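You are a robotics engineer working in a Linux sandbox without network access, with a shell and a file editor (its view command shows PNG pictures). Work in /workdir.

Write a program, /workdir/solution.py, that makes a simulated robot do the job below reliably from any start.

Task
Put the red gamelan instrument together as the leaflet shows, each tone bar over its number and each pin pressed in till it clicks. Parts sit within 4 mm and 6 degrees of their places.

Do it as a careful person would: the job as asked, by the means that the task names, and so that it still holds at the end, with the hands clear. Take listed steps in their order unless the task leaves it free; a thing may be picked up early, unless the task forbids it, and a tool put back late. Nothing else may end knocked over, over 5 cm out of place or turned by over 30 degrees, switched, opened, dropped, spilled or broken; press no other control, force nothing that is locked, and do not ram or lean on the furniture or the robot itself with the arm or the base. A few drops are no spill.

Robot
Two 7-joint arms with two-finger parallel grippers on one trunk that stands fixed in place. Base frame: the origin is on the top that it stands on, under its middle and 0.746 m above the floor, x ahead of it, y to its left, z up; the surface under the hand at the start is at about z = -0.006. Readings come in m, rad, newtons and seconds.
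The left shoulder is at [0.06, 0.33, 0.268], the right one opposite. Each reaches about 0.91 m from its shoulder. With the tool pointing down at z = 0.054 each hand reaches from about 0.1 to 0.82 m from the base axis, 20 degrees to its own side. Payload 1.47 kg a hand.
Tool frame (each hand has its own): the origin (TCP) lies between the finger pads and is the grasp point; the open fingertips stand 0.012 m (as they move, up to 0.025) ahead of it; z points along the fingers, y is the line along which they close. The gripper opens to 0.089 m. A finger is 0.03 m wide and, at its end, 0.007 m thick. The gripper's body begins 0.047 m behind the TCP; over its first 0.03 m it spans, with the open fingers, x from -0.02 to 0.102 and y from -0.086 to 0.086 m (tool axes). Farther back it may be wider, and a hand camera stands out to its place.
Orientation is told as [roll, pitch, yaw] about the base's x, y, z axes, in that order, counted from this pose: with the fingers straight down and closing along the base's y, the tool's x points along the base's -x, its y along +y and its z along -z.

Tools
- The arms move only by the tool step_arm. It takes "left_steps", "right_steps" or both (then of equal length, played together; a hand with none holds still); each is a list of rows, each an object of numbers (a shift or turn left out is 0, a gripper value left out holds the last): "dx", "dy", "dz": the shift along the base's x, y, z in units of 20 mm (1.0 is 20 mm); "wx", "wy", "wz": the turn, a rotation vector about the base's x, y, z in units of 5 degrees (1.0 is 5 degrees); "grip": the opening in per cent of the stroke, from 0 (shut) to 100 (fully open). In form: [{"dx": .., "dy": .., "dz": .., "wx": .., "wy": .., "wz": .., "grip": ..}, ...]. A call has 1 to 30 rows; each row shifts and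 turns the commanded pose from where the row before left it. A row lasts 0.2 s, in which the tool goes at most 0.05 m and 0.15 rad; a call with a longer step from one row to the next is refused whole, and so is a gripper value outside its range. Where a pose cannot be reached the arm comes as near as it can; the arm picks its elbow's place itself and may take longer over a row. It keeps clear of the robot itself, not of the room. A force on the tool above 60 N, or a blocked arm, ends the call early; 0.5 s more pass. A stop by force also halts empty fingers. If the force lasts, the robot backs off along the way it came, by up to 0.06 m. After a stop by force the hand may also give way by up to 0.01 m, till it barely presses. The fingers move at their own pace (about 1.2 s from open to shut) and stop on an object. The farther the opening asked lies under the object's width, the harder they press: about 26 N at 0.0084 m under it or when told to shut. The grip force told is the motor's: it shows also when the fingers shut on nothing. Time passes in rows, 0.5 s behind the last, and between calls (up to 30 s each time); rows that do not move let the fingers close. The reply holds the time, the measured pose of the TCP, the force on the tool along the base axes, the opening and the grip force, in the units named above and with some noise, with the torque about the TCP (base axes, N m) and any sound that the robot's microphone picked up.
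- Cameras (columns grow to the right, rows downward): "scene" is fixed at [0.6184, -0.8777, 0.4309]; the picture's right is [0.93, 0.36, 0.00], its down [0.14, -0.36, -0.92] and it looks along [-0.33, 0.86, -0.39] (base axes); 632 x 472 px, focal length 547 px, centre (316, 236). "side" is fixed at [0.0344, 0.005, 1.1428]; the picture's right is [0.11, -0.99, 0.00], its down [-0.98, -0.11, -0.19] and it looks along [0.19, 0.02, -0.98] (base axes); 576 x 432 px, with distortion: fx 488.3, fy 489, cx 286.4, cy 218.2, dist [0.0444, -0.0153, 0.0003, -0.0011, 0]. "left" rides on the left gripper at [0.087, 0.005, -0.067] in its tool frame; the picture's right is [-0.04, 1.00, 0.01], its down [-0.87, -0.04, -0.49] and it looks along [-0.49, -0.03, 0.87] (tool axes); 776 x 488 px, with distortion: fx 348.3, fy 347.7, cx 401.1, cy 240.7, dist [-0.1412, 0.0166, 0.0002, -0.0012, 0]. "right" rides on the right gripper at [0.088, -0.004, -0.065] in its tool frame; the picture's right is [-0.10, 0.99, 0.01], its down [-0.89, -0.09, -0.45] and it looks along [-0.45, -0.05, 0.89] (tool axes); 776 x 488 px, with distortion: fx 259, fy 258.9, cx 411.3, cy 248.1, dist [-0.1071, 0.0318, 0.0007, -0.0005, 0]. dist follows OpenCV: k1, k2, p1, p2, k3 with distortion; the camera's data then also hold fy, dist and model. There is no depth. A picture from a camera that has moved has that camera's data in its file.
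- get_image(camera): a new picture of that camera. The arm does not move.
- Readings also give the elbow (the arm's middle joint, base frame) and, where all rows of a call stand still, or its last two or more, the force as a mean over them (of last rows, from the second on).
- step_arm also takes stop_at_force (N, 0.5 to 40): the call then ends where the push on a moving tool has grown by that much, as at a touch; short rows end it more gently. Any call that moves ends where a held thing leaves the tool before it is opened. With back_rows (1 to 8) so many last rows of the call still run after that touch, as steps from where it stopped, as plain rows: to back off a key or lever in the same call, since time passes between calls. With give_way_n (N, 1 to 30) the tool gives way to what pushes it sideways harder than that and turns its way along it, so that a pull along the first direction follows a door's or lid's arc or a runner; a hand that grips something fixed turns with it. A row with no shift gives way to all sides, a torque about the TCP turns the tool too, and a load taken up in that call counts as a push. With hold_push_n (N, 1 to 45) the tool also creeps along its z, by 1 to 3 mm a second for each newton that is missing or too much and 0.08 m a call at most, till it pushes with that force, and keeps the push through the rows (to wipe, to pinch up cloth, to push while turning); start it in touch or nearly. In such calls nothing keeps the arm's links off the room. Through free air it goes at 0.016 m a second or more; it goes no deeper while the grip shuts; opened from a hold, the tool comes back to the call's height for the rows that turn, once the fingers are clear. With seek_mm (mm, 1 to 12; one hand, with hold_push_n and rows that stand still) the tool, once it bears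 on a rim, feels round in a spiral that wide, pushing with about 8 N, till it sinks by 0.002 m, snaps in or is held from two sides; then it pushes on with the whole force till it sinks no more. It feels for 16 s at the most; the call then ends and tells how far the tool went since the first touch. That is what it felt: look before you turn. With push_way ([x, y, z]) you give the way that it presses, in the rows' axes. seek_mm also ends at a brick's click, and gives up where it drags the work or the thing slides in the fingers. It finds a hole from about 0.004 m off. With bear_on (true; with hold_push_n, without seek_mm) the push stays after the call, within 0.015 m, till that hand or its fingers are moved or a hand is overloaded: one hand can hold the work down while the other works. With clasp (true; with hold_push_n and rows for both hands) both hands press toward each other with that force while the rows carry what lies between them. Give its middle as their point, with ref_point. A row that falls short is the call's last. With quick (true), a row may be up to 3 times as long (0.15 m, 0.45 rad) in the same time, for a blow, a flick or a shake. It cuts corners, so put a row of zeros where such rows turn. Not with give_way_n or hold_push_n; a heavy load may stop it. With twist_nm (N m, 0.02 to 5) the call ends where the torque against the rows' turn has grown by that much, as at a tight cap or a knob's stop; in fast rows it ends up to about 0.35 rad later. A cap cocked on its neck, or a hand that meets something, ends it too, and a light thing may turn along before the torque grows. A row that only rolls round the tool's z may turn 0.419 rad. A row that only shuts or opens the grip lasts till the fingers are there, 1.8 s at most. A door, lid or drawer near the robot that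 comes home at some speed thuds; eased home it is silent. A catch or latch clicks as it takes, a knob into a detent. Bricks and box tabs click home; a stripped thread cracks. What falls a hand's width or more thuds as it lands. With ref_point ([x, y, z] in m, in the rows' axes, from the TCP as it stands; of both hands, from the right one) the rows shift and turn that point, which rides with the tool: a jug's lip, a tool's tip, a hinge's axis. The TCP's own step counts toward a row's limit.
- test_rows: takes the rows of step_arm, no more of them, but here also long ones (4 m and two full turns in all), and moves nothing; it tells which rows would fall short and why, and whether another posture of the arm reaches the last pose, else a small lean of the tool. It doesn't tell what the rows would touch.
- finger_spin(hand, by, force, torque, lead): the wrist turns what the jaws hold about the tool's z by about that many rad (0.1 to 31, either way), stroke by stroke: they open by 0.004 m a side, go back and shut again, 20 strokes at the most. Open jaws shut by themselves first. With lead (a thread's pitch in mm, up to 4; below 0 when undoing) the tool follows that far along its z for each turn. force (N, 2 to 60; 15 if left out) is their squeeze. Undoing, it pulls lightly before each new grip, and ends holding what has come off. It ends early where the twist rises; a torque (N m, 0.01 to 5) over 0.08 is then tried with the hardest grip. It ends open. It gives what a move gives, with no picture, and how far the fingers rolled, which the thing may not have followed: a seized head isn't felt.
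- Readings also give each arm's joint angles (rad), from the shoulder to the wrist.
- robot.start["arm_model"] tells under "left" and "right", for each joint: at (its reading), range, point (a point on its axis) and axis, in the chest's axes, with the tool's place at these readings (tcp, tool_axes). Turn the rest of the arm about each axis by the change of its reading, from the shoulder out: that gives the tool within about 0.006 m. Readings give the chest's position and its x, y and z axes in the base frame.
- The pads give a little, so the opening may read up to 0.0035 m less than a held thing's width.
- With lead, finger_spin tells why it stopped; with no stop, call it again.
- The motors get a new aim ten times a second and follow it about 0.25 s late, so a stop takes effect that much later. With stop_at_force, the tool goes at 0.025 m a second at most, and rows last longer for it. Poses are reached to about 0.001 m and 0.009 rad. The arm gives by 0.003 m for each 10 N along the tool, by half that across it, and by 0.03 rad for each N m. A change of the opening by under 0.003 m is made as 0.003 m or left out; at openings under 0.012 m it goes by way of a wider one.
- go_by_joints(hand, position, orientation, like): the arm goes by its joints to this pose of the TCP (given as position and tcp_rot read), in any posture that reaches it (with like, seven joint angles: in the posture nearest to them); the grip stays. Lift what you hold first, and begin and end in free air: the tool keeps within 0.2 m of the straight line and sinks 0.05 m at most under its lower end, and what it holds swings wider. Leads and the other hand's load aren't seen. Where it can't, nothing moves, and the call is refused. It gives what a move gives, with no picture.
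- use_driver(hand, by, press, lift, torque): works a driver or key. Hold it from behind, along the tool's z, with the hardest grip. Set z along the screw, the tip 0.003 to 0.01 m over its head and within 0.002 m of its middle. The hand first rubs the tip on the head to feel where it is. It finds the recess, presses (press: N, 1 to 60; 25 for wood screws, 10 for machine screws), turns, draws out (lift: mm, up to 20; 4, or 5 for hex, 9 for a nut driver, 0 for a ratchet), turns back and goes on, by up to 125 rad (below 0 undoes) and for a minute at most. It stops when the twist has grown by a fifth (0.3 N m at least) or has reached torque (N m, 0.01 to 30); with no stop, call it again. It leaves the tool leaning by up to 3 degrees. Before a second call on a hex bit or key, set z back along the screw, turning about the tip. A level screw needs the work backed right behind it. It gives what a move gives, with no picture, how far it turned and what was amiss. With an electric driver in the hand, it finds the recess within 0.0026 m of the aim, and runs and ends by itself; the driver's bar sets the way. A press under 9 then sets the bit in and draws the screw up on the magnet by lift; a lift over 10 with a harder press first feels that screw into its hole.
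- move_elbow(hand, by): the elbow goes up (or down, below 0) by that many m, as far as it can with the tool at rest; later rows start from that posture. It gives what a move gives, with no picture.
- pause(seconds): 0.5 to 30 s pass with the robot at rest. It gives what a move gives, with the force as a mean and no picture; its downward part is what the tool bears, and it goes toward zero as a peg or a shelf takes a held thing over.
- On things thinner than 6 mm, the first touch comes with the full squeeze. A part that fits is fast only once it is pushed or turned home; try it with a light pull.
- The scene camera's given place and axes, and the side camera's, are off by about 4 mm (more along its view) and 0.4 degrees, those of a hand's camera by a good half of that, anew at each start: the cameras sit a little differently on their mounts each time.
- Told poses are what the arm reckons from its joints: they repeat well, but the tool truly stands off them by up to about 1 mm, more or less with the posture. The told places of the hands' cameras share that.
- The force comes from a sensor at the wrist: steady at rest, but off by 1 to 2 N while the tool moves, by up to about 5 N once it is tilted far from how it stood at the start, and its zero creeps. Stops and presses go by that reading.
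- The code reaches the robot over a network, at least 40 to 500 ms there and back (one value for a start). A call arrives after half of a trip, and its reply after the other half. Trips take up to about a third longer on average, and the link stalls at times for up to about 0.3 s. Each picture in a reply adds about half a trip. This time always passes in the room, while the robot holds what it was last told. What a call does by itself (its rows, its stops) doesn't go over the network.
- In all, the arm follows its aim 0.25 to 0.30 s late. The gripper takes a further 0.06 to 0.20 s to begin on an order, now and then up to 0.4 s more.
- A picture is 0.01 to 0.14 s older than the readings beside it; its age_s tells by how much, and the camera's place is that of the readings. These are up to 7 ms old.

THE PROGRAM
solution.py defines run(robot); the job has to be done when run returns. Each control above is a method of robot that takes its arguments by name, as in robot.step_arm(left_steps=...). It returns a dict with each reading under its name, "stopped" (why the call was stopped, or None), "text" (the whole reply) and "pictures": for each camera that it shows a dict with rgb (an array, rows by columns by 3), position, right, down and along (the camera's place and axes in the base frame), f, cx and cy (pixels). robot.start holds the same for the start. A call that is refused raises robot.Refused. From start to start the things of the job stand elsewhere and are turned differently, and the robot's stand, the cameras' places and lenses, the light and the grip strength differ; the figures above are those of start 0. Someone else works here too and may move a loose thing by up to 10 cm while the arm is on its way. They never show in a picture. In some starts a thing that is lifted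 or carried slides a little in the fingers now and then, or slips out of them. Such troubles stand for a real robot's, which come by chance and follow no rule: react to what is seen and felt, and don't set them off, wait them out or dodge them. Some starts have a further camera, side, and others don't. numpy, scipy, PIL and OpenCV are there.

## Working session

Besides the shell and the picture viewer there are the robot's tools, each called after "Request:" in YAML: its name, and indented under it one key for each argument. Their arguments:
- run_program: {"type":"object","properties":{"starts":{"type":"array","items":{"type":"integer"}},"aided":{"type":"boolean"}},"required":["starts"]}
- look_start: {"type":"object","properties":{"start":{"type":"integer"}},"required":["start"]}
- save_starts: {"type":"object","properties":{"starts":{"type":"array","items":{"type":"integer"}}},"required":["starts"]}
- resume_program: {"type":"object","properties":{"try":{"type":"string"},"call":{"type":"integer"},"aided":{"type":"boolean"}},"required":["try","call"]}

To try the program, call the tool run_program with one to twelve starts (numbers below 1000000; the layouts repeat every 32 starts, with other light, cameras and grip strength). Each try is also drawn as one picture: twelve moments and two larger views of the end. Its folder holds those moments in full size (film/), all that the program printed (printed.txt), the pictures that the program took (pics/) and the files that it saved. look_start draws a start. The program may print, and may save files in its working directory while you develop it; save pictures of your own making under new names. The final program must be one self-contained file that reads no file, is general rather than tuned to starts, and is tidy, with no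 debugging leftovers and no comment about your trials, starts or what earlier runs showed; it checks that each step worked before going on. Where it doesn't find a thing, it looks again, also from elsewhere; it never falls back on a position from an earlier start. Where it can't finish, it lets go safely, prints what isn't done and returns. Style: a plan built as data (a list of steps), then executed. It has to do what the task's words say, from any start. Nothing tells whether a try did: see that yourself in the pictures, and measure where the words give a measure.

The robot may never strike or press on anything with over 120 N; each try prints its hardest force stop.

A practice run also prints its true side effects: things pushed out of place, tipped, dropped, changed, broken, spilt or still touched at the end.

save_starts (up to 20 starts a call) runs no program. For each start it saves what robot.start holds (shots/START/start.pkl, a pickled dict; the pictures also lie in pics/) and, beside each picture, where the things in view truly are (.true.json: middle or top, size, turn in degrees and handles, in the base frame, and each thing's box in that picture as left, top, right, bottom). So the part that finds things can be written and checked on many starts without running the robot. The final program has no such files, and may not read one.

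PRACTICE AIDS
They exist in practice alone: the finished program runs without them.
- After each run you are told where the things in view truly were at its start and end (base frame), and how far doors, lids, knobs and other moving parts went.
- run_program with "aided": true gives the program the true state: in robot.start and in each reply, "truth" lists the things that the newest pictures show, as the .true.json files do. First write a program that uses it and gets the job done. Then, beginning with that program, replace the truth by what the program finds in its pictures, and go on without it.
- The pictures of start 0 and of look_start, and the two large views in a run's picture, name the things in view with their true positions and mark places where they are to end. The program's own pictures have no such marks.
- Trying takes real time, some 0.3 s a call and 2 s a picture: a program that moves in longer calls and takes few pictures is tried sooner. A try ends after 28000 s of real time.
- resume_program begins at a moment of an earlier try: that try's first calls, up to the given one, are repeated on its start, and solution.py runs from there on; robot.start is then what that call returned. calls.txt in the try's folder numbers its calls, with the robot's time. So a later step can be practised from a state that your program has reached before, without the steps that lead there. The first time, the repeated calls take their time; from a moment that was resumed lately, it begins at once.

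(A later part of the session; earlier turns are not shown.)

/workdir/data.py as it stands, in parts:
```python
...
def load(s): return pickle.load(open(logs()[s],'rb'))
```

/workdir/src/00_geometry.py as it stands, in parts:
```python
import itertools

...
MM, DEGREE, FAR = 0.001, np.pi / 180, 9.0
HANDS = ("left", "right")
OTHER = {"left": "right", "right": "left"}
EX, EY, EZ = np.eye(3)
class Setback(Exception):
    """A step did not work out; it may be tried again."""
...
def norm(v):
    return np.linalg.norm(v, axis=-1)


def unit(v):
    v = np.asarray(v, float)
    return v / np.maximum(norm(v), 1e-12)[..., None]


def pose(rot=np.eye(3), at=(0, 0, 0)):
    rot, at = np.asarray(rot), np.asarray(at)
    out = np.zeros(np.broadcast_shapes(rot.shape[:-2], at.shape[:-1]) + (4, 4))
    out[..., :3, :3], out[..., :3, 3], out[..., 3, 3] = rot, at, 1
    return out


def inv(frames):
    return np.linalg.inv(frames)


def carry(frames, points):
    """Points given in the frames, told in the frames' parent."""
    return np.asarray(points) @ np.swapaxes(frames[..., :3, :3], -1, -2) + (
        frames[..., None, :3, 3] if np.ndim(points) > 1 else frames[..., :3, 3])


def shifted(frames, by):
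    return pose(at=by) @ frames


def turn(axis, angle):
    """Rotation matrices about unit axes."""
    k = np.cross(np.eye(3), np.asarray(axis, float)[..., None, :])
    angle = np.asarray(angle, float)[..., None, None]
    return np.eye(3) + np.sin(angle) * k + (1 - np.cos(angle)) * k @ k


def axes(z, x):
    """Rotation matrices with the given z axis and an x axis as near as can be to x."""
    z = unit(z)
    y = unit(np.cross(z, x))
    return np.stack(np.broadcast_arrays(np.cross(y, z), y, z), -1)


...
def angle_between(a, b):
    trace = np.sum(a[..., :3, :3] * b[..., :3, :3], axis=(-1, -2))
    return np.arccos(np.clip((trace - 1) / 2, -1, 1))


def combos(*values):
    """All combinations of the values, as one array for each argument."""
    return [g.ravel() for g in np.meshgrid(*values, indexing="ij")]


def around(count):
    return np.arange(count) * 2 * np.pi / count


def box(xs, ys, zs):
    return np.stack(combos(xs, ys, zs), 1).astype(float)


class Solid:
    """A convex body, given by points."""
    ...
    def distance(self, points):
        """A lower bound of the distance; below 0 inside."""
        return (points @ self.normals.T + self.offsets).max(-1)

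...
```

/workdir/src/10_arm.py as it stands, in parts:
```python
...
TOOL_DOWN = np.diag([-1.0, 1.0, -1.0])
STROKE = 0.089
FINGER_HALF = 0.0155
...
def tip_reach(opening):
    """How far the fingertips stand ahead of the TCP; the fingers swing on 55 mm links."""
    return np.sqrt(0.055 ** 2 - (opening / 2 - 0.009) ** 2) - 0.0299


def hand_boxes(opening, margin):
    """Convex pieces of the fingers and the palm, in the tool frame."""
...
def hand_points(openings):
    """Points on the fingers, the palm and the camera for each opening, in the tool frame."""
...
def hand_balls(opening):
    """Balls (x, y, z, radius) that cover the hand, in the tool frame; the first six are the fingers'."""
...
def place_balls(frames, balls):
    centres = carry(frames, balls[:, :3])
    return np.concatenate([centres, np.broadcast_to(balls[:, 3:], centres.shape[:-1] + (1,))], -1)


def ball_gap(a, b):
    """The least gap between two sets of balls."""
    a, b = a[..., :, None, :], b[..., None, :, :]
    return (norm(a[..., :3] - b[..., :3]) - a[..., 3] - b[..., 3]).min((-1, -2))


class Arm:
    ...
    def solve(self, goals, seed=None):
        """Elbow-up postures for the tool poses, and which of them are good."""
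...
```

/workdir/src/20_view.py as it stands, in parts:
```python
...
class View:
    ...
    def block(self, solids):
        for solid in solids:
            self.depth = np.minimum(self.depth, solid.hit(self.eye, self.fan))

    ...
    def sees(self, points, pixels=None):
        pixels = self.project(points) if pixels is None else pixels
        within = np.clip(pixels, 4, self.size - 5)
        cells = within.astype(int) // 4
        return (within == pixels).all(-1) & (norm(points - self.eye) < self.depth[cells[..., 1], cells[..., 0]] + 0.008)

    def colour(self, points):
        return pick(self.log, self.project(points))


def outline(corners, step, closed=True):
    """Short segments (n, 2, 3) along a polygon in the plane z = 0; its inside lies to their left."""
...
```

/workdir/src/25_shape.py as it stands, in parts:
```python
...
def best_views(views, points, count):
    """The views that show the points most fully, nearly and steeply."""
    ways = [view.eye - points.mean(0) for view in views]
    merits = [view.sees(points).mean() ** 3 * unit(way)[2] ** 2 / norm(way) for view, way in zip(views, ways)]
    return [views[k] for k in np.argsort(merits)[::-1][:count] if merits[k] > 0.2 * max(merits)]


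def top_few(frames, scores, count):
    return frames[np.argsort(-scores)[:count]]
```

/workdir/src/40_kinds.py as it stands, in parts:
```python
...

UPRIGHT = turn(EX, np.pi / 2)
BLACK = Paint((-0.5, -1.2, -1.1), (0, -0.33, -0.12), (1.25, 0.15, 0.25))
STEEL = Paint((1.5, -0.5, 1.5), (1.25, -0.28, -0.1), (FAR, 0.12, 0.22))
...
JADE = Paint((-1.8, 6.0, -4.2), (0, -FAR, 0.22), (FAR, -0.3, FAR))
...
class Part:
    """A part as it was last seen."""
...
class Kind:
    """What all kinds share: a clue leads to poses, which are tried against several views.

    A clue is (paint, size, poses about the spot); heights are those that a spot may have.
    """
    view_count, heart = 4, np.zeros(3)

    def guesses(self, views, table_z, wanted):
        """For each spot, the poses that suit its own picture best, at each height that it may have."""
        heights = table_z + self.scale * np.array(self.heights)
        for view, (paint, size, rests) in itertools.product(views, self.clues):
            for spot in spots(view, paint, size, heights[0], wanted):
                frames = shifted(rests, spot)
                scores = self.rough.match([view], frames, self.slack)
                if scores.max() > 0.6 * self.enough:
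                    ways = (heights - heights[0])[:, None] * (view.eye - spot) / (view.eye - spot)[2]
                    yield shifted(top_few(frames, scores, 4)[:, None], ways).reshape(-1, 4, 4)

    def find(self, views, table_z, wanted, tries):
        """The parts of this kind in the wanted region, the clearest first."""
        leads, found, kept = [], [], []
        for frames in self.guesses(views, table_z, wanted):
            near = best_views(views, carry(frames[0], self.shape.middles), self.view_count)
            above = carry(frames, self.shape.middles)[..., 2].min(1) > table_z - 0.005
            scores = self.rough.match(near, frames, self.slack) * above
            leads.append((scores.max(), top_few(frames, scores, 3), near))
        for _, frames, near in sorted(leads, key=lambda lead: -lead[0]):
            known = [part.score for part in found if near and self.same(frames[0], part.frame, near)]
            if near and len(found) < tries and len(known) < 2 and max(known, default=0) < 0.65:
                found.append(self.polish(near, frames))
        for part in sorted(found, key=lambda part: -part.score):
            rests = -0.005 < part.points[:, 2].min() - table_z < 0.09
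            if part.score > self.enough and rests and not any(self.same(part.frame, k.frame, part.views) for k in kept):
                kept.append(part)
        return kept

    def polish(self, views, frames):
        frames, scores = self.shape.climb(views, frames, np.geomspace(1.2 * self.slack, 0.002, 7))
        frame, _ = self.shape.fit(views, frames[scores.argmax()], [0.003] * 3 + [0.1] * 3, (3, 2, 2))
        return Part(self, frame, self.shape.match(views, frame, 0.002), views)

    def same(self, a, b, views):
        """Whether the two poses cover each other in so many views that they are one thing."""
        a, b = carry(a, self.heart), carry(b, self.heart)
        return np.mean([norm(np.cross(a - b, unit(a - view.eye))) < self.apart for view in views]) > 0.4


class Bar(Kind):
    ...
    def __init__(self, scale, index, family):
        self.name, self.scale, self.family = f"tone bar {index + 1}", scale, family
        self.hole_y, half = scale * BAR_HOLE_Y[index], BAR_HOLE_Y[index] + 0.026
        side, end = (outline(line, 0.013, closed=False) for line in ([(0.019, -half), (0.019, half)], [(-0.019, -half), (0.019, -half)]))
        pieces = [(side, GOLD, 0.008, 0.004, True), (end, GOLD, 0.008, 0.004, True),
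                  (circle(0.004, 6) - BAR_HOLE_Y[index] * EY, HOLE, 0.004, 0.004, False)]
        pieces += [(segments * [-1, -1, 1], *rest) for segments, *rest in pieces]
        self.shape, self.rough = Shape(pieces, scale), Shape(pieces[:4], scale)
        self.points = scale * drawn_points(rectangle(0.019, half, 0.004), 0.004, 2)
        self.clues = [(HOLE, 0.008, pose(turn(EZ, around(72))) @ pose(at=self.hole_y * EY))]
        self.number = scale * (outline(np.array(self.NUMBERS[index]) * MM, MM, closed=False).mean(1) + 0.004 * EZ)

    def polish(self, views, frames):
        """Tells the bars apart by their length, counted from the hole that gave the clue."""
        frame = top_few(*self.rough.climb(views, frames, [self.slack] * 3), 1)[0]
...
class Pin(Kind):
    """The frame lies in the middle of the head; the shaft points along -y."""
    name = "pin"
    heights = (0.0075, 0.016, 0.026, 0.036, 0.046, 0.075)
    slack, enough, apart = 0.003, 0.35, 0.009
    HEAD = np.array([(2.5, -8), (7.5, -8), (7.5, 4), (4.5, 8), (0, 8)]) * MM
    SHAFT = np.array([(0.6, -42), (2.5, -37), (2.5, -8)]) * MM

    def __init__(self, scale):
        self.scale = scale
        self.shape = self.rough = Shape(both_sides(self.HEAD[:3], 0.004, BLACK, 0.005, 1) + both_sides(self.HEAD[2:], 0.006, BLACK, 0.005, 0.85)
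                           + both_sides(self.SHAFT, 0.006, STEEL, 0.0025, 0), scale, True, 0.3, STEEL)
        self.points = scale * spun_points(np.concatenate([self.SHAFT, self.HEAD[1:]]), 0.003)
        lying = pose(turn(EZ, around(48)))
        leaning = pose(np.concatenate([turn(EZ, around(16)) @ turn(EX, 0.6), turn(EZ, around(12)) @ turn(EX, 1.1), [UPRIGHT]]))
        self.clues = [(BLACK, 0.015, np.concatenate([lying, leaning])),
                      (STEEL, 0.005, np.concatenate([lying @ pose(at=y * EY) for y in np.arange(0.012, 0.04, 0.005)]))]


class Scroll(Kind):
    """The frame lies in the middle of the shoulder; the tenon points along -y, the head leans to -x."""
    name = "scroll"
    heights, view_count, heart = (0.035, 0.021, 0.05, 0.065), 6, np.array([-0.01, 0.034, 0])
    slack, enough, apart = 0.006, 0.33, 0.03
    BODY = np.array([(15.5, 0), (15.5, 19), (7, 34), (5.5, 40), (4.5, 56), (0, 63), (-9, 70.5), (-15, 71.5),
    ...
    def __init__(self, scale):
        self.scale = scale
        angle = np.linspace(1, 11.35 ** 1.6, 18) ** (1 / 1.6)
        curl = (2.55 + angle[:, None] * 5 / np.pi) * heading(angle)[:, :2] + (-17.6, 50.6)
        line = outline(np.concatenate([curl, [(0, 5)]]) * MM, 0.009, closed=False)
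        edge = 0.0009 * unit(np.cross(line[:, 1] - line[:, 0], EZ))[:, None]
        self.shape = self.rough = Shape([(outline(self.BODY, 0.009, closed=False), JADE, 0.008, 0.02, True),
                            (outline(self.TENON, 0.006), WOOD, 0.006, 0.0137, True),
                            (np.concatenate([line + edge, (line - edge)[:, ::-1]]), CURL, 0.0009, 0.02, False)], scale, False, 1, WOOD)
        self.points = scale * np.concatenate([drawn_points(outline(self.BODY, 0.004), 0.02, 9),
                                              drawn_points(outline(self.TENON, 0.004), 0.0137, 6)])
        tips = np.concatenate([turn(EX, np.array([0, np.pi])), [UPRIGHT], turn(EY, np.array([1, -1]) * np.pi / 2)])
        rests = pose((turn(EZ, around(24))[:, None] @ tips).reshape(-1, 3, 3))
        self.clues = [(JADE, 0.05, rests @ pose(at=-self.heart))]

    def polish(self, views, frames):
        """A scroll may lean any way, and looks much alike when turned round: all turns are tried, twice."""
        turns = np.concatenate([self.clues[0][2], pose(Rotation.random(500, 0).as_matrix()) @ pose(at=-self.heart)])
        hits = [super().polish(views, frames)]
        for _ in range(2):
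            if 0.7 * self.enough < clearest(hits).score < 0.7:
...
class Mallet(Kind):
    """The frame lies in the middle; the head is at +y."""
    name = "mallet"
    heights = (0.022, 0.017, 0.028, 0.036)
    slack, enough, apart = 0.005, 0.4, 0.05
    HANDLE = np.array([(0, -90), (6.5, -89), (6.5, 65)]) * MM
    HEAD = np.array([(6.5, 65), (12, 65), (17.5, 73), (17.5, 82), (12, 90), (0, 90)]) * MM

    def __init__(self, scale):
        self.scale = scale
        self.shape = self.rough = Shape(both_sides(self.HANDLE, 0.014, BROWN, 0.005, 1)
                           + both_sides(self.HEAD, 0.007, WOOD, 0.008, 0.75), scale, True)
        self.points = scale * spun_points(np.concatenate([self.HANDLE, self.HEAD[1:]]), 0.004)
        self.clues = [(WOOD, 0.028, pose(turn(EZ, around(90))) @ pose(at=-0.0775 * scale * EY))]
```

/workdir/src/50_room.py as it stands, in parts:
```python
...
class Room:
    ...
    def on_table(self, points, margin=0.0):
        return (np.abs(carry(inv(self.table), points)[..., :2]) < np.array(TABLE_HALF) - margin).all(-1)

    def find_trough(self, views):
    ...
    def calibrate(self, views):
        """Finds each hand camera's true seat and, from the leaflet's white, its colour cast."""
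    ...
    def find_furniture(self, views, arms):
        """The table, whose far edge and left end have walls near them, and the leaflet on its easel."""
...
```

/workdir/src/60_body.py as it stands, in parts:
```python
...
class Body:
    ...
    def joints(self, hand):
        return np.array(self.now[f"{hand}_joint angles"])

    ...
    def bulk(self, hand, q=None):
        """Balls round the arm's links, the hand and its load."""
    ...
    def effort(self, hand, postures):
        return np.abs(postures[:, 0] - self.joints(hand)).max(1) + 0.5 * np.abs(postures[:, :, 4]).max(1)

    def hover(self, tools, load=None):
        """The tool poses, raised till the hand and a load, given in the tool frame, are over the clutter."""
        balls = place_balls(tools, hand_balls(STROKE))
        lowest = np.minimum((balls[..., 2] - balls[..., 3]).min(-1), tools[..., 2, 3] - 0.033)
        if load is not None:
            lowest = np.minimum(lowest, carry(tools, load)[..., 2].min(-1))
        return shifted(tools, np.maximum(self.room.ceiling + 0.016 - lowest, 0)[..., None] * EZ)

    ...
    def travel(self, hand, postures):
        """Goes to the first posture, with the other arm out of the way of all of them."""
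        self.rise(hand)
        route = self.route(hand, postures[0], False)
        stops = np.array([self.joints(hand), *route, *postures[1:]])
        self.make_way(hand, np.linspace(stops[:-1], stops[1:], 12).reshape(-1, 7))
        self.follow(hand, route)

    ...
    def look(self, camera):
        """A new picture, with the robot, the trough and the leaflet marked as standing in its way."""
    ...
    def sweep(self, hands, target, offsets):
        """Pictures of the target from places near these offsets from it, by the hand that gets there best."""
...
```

```bash
cd /workdir && python3 - <<'E'
p='src/40_kinds.py'; s=open(p).read()
s=s.replace('''UPRIGHT = turn(EX, np.pi / 2)
''','''UPRIGHT, HALF_TURN = turn(EX, np.pi / 2), pose(turn(EZ, np.pi))
FIT, PASS, SHIFT = range(3)
GRASP = np.dtype([("use", int), ("tool", float, (4, 4)), ("width", float), ("cost", float)])
''')
s=s.replace('''    A clue is (paint, size, poses about the spot); heights are those that a spot may have.
    """
    view_count, heart = 4, np.zeros(3)
''','''    A clue is (paint, size, poses about the spot); heights are those that a spot may have.
    A grasp is of use to FIT the part, to PASS it to the other hand, or just to SHIFT it.
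    """
    view_count, heart, spins = 4, np.zeros(3), pose()[None]

    def __init__(self, scale):
        self.scale, self.family = scale, [self]

    def pinches(self, use, y, depth, x=(0,), roll=(0,), yaw=(0,), tilt=(0,), slide=(0,)):
        """Grasps that come from +z and close along x, but for these mm and degrees; first values are best."""
        lists = y, depth, x, roll, yaw, tilt, slide
        y, depth, x, roll, yaw, tilt, slide = values = np.array(combos(*lists), float)
        cost = np.array([0.03, 0.25, 0.03, 0, 0.003, 0.005, 0.06]) @ np.abs(values - values[:, :1])
        rot = turn(EY, roll * DEGREE) @ turn(EZ, yaw * DEGREE) @ turn(EX, tilt * DEGREE) @ axes(-EZ, EY)
        tips = pose(rot, np.c_[x, y, 0 * x] * MM * self.scale) @ pose(at=np.c_[slide, 0 * x, depth] * MM * self.scale)
        tips = np.concatenate([tips, tips @ HALF_TURN])
        local = carry(inv(tips), self.points)
        between_pads = (np.abs(local[..., 0]) < FINGER_HALF + 0.0015) & (local[..., 2] < 0.002)
        low, high = local[..., 1].min(1, where=between_pads, initial=FAR), local[..., 1].max(1, where=between_pads, initial=-FAR)
        grasps = np.zeros(len(tips), GRASP)
        grasps["use"], grasps["cost"], grasps["width"] = use, np.tile(cost, 2), np.clip(high - low, 0, STROKE)
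        grasps["tool"] = tips @ pose(at=np.c_[0 * low, (low + high) / 2, -tip_reach(grasps["width"])])
        return grasps[(high > low) & (high - low < STROKE - 0.01)]
''')
a=s.index("    def find(self, views"); b=s.index("        for frames in self.guesses")
s=s[:a]+'''    def find(self, views, table_z, wanted, tries, known=()):
        """The known parts and further ones in the wanted region, the clearest first."""
        leads, found, kept = [], list(known), []
'''+s[b:]
s=s.replace('''            known = [part.score for part in found if near and self.same(frames[0], part.frame, near)]
            if near and len(found) < tries and len(known) < 2 and max(known, default=0) < 0.65:''','''            rivals = [part.score for part in found if near and self.same(frames[0], part.frame, near)]
            if near and len(found) < tries + len(known) and len(rivals) < 2 and max(rivals, default=0) < 0.65:''')
s=s.replace("not any(self.same(part.frame, k.frame, part.views) for k in kept)","not any(self.same(part.frame, k.frame, part.views or views) for k in kept)")
s=s.replace('''        self.number = scale * (outline(np.array(self.NUMBERS[index]) * MM, MM, closed=False).mean(1) + 0.004 * EZ)
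''','''        self.number = scale * (outline(np.array(self.NUMBERS[index]) * MM, MM, closed=False).mean(1) + 0.004 * EZ)
        self.grasps = np.concatenate([self.pinches(FIT, y=(0, -11, 11), depth=[3.2]),
                                      self.pinches(SHIFT, y=(0, -22, 22, -44, 44), depth=(3, 1.5), tilt=(0, -15, 15))])
''')
s=s.replace('''    def __init__(self, scale):
        self.scale = scale
''','''    def __init__(self, scale):
        super().__init__(scale)
''')
s=s.replace('''    slack, enough, apart = 0.003, 0.35, 0.009
''','''    slack, enough, apart, spins = 0.003, 0.35, 0.009, pose(turn(EY, around(24)))
''')
s=s.replace('''    slack, enough, apart = 0.005, 0.4, 0.05
''','''    slack, enough, apart, spins = 0.005, 0.4, 0.05, pose(turn(EY, around(36)))
''')
s=s.replace('''for y in np.arange(0.012, 0.04, 0.005)]))]
''','''for y in np.arange(0.012, 0.04, 0.005)]))]
        self.grasps = np.concatenate([
            self.pinches(FIT, y=[0], depth=[5.5], roll=range(0, 180, 15), tilt=[-90]),
            self.pinches(PASS, y=(-28, -33, -39, -44), depth=(6, 4.5, 3), roll=(0, -10, 10, -20, 20, -30, 30), tilt=(0, -12, 12, 25)),
            self.pinches(SHIFT, y=(-10,), depth=(6, 4, 2, 0), roll=(0, -14, 14, -26, 26), yaw=(0, 90, 20, -20, 45, -45, 70, -70),
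                         slide=(0, -5, 5, -10, 10, -14, 14)),
            self.pinches(SHIFT, y=(0, 8, 15), depth=(6, 4), roll=(0, -14, 14), tilt=(0, -20, -40, -60))])
''')
s=s.replace('''        self.clues = [(JADE, 0.05, rests @ pose(at=-self.heart))]
''','''        self.clues = [(JADE, 0.05, rests @ pose(at=-self.heart))]
        self.grasps = np.concatenate([
            self.pinches(FIT, x=[-12], y=[55], depth=(12, 7), roll=[90], tilt=(-90, -70, -110)),
            self.pinches(PASS, y=(-20, -24), depth=(12, 7), roll=(0, 90, 180, 270)),
            self.pinches(SHIFT, x=[-15], y=(48, 56), depth=(8, 0), roll=(0, 180), yaw=range(-60, 61, 30), tilt=(0, -25, 25)),
            self.pinches(SHIFT, x=[-12], y=(38, 50), depth=(4, -4), roll=[90], tilt=range(-180, 180, 20))])
''')
s=s.replace('''@ pose(at=-0.0775 * scale * EY))]
''','''@ pose(at=-0.0775 * scale * EY))]
        self.grasps = np.concatenate([self.pinches(FIT, y=(14, 8, 2), depth=(7, 5), roll=(0, -10, 10, -20, 20)),
                                      self.pinches(SHIFT, y=(30, 44, 0, -25), depth=(6, 4), roll=(0, -20, 20), tilt=(0, -20, 20))])
''')
open(p,'w').write(s)
E
cat > src/70_stock.py <<'E'
# --------------------------------------------------------------------------
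# Keeping track of the parts
# --------------------------------------------------------------------------

TILES = np.array([(-0.17, 0.14, 0), (-0.15, 0.42, 0), (0.17, 0.42, 0), (0.13, 0.14, 0)])
SIDE = {"left": np.array([1, 1, 1]), "right": np.array([1, -1, 1])}


class Stock:
    """Where the parts were last seen, and the looking that keeps this up to date."""

    def __init__(self, body, room):
        self.body, self.room = body, room
        self.loose, self.seated, self.overviews = [], [], []
        self.random = np.random.default_rng(0)

    def measure_room(self):
        """Finds the furniture and the trough, and takes pictures of the whole table."""
        body, room, arms, views = self.body, self.room, self.body.arms.values(), []
        for hand in HANDS:
            views += body.sweep([hand], (0.31, 0.08, 0) * SIDE[hand] + self.jitter(0.02), [(0, 0.04, 0.5) * SIDE[hand]])
        room.find_trough(views)
        views.append(body.look("scene"))
        room.find_furniture(views, arms)
        for hand in HANDS[::-1]:
            x, y, z = room.trough[:3, 3]
            q, _ = body.arms[hand].solve(pose(TOOL_DOWN, [(x, np.clip(0.05 * SIDE[hand][1], y - 0.12, y + 0.12), z + 0.15)]))
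            for q[0, 6] in np.copysign(1.9, body.joints(hand)[6]) * np.array([1, 0, -1]):
                body.travel(hand, q)
                views.append(body.look(hand))
            views += self.scan(TILES * SIDE[hand])
        room.calibrate(views)
        room.find_furniture(views, arms)
        room.screens = [room.fixtures[0], room.leaflet]
        self.overviews = views[3:]
        for view in self.overviews:
            view.block(room.screens)

    def jitter(self, size):
        return self.random.uniform(-size, size, 3) * [1, 1, 0]

    def scan(self, tiles, height=0.38):
        """Pictures from above of these places, which are told from the trough's middle."""
        views = []
        for tile in tiles:
            try:
                views += self.body.sweep(HANDS, np.append(self.room.trough[:2, 3], self.room.table_z) + tile, [height * EZ])
            except Setback as setback:
                print(f"One view is left out: {setback}")
        return views

    def take_stock(self, kind, views, tries, centre=np.zeros(3), radius=FAR):
        """Brings what is known of this kind's family within the radius in line with the views."""
        def wanted(points):
            return (norm((points - centre)[..., :2]) < radius) & self.room.on_table(points)

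        earlier = [part for part in self.loose if part.kind in kind.family and wanted(part.centre)]
        earlier = [(part, best_views(views, part.points, kind.view_count)) for part in earlier]
        self.loose = [part for part in self.loose if not any(part is old and near for old, near in earlier)]
        settled = [Part(part.kind, part.frame) for part in self.loose + self.seated if part.kind in kind.family]
        known = settled + [part.kind.polish(near, part.frame[None]) for part, near in earlier if near]
        found = kind.family[len(kind.family) // 2].find(views, self.room.table_z, wanted, tries, known)
        fresh = [part for part in found if part not in settled]
        self.loose += fresh
        return fresh

    def look_closely(self, part, radius=0.07):
        """Looks at where the part was, from three sides; returns the views and what of its family lies there now."""
        along = part.frame[:3, 1]
        across = np.cross(along, EZ) if abs(along[2]) < 0.7 else part.frame[:3, 2] * [1, 1, 0]
        across = self.room.trough[:3, 0] if isinstance(part.kind, Pin) else unit(across)
        views = self.body.sweep(HANDS, part.centre, [0.1 * k * across + 0.265 * EZ + self.jitter(0.01) for k in (-1, 0, 1)])
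        return views, self.take_stock(part.kind, views, round(60 * radius), part.centre, radius)

    def candidates(self, kind):
        """The loose parts of this kind; with none known, the table is searched again from new places."""
        if not any(part.kind is kind for part in self.loose):
            tiles = np.concatenate([TILES * SIDE[hand] for hand in HANDS])
            views = self.scan([tile + self.jitter(0.09) for tile in tiles for _ in range(2)], 0.3)
            self.take_stock(kind, views, 30)
        found = [part for part in self.loose if part.kind is kind]
        if not found:
            raise Setback(f"no {kind.name} is in sight")
        return found

    def seat(self, part):
        self.seated.append(part)
        self.room.covers = [Solid(np.concatenate([part.points, part.points + 0.004 * EZ])) for part in self.seated]

    def free_spots(self):
        """Places on the table, and how far the bare top reaches round each."""
        xs, ys = np.arange(-0.05, 0.8, 0.01), np.arange(-0.85, 0.85, 0.01)
        cells = box(xs, ys, [self.room.table_z])
        bare = np.any([view.sees(cells) & (view.colour(cells) @ (GREEN - RED) > 0.15) for view in self.overviews], 0)
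        bare = ndimage.binary_closing(bare.reshape(len(xs), len(ys))).ravel() & self.room.on_table(cells, 0.02)
        for part in self.loose:
            bare &= KDTree(part.points[:, :2]).query(cells[:, :2], distance_upper_bound=0.01)[0] > 0.01
        reach = 0.01 * ndimage.distance_transform_edt(bare.reshape(len(xs), len(ys))).ravel()
        return cells[bare], reach[bare]


E
cat > src/80_planner.py <<'E'
# --------------------------------------------------------------------------
# Choosing grasps and postures. Costs of NEVER or more rule an option out.
# --------------------------------------------------------------------------

NEVER, STANDOFF, LEAST_OPENING = 1000.0, 0.05, 0.0125
Way = namedtuple("Way", "cost hand grasp opening postures")
Goal = namedtuple("Goal", "cost tool postures")


def backed(tools, by):
    return tools @ pose(at=-by * EZ)


def lean(tools):
    return np.arccos(np.clip(-tools[..., 2, 2], -1, 1))


def eased(width, margin=0.004):
    """The opening that leaves a margin on each side of this width."""
    return np.clip(width + 2 * margin, LEAST_OPENING, STROKE)


def hands_gap(giver, giver_width, takers):
    """The gap between a hand that holds a part and each grasp that the other hand might take it with."""
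    gaps = []
    for taker in takers:
        hands = (giver, eased(giver_width, 0.006)), (taker["tool"], eased(taker["width"], 0.006))
        gap = ball_gap(*(place_balls(tool, hand_balls(opening)[6:]) for tool, opening in hands))
        for (tool, opening), (other, other_opening) in itertools.permutations(hands):
            points = carry(inv(other) @ tool, hand_points(np.array([opening]))[0])
            gap = min(gap, *(Solid(corners).distance(points).min() for corners in hand_boxes(other_opening, 0)))
        gaps.append(gap)
    return np.array(gaps)


class Planner:
    def __init__(self, body, room, stock):
        self.body, self.room, self.stock = body, room, stock
        self.misses = []

    def crowding(self, tools, openings, part=None, clutter=None):
        """The cost of how near the hand comes to the table and to all things but the part."""
        points = carry(tools, hand_points(openings))
        middle, far = tools[:, :3, 3].mean(0), np.full((1, 3), FAR)

        def distance_to(parts):
            cloud = np.concatenate([far] + [other.points for other in parts if other is not part])
            return np.minimum(KDTree(cloud).query(points, distance_upper_bound=0.02)[0].min(1) - MM, FAR)

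        fixed = np.min([distance_to(self.stock.seated)]
                       + [solid.distance(points).min(1) for solid in self.room.fixtures if solid.distance(middle) < 0.14], 0)
        loose = distance_to(self.stock.loose)
        unsure = clutter.distance(points).min(1) if clutter else FAR
        floor = points[..., 2].min(1) - self.room.table_z
        return (NEVER * ((fixed < -MM) | (floor < 0.8 * MM)) + 4 * np.exp(-np.maximum(fixed, -MM) / 0.002)
                + 5 * np.exp(-loose / 0.0015) + 1.5 * np.exp(-np.maximum(unsure, -0.006) / 0.003))

    def descents(self, hand, tools, standoffs, load=None):
        """Postures for coming down by way of the standoffs to the tool poses, and their costs."""
        postures, good = self.body.reach(hand, [self.body.hover(standoffs, load), standoffs, tools], low=True)
        return postures, NEVER * ~good + 0.1 * self.body.effort(hand, postures) + 1.5 * lean(tools)

    def landing(self, hand, kind, tool_in_part, width, seat):
        """The best way for a hand that holds a part like this to bring it down on the seat."""
        tools = seat @ kind.spins @ tool_in_part
        tools = tools[lean(tools) <= max(lean(tools).min(), 0.6)]
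        postures, costs = self.descents(hand, tools, shifted(tools, STANDOFF * EZ), carry(inv(tool_in_part), kind.points))
        costs = costs + self.crowding(tools, np.full(len(tools), eased(width)))
        return Goal(costs.min(), tools[costs.argmin()], postures[costs.argmin()])

    def meeting(self, giver, kind, tool_in_part, width, seat):
        """The grasp with which the other hand takes the part over, and both hands' postures for that."""
        body, taker = self.body, OTHER[giver]
        grasps = kind.grasps[kind.grasps["use"] == FIT]
        grasps = grasps[np.argsort(grasps["cost"] + np.abs(grasps["tool"][:, :3, 1] @ tool_in_part[:3, 1]))[:6]]
        grasps = grasps[hands_gap(tool_in_part, width, grasps) > MM]
        places = box((0.3, 0.38), (-0.1, 0, 0.1), self.room.table_z + np.array([0.24, 0.3]))
        turns, options = pose(Rotation.random(4000, 0).as_matrix()), []
        for grasp in grasps[:2]:
            if self.landing(taker, kind, grasp["tool"], grasp["width"], seat).cost < NEVER:
                holds = {giver: tool_in_part, taker: grasp["tool"]}
                ease = sum((turns @ hold)[:, :3, 2] @ ((0.15, -0.6, -0.8) * SIDE[hand]) for hand, hold in holds.items())
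                frames = shifted(top_few(turns, ease, 30)[:, None], places).reshape(-1, 4, 4)
                costs, postures = np.linspace(0, 0.5, len(frames)), {}
                for hand, hold in holds.items():
                    postures[hand], good = body.reach(hand, [backed(frames @ hold, STANDOFF), frames @ hold])
                    costs += NEVER * ~good + 0.3 * body.effort(hand, postures[hand])
                for hand in holds:
                    links, other = body.bulk(hand, postures[hand][:, 1])[:, :13], body.bulk(OTHER[hand], postures[OTHER[hand]][:, 1])
                    costs += NEVER * (ball_gap(links, other) < 0.02)
                options.append((costs.min(), grasp, {hand: q[costs.argmin()] for hand, q in postures.items()}))
        cost, *best = min(options, key=lambda option: option[0], default=[NEVER])
        return best if cost < NEVER else None

    def pickups(self, part, use, clutter):
        """The ways to pick the part up for that use, the best first."""
        grasps = part.kind.grasps[part.kind.grasps["use"] == use]
        grasps = np.repeat(grasps[lean(part.frame @ grasps["tool"]) < 0.8], 2)
        if not len(grasps):
            return []
        tools, snug = part.frame @ grasps["tool"], np.arange(len(grasps)) % 2
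        openings = eased(grasps["width"], np.where(snug, 0.003, 0.006))
        costs = grasps["cost"] + 0.4 * snug + self.crowding(tools, openings, part, clutter)
        for miss in self.misses:
            turned = np.minimum(angle_between(tools, miss), angle_between(tools, miss @ HALF_TURN))
            costs += 2.5 * np.exp(-(norm(tools[:, :3, 3] - miss[:3, 3]) / 0.015) ** 2 - (turned / 0.4) ** 2)
        best, ways = np.argsort(costs + 1.5 * lean(tools))[:150], []
        for hand in HANDS:
            postures, extra = self.descents(hand, tools[best], backed(tools[best], STANDOFF))
            own = [Way(costs[k] + more, hand, grasps[k], openings[k], q) for k, more, q in zip(best, extra, postures)]
            ways += sorted(own, key=lambda way: way.cost)[:8]
        return sorted((way for way in ways if way.cost < NEVER), key=lambda way: way.cost)

    def choose(self, part, seat, clutter):
        """The best way to pick the part up so that it gets to the seat, or at least to a better place."""
        best = Way(NEVER, *[None] * 4)
        for use, trouble in ((FIT, 0), (PASS, 1), (SHIFT, 4)):
            for way in self.pickups(part, use, clutter) if trouble < best.cost else []:
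                cost, hold = way.cost + trouble, (way.hand, part.kind, way.grasp["tool"], way.grasp["width"], seat)
                if use == FIT and cost < best.cost:
                    landing = self.landing(*hold).cost
                    cost += landing if landing >= NEVER else min(landing, 3)
                if cost < best.cost and (use != PASS or self.meeting(*hold)):
                    best = way._replace(cost=cost)
        return best

    def resting_place(self, hand, load, attitude):
        """Where to set a load down, with the tool in that attitude: on the bare table, in reach of both hands."""
        cells, room = self.stock.free_spots()
        spans = np.array([norm((cells - arm.shoulder)[:, :2]) for arm in self.body.arms.values()])
        costs = (200 * np.maximum(load.kind.shape.radius + 0.04 - room, 0) - 10 * room + 2 * spans.max(0)
                 + 40 * np.maximum(np.abs(spans - 0.46) - 0.22, 0).sum(0))
        spot, yaw = combos(np.argsort(costs)[:300:6], around(12))
        turned = pose(turn(EZ, yaw) @ attitude)
        lowest = np.minimum(carry(turned, load.points)[..., 2].min(1), carry(turned, hand_points(np.array([0.018]))[0])[..., 2].min(1))
        tools = shifted(turned, cells[spot] - np.c_[carry(turned, load.centre)[:, :2], lowest])
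        postures, extra = self.descents(hand, tools, shifted(tools, STANDOFF * EZ), load.points)
        costs = costs[spot] + extra
        return Goal(costs.min(), tools[costs.argmin()], postures[costs.argmin()])


E
sed -i 's/^import itertools$/import itertools\nfrom collections import namedtuple/' src/00_geometry.py
```

```text
(no output)
```

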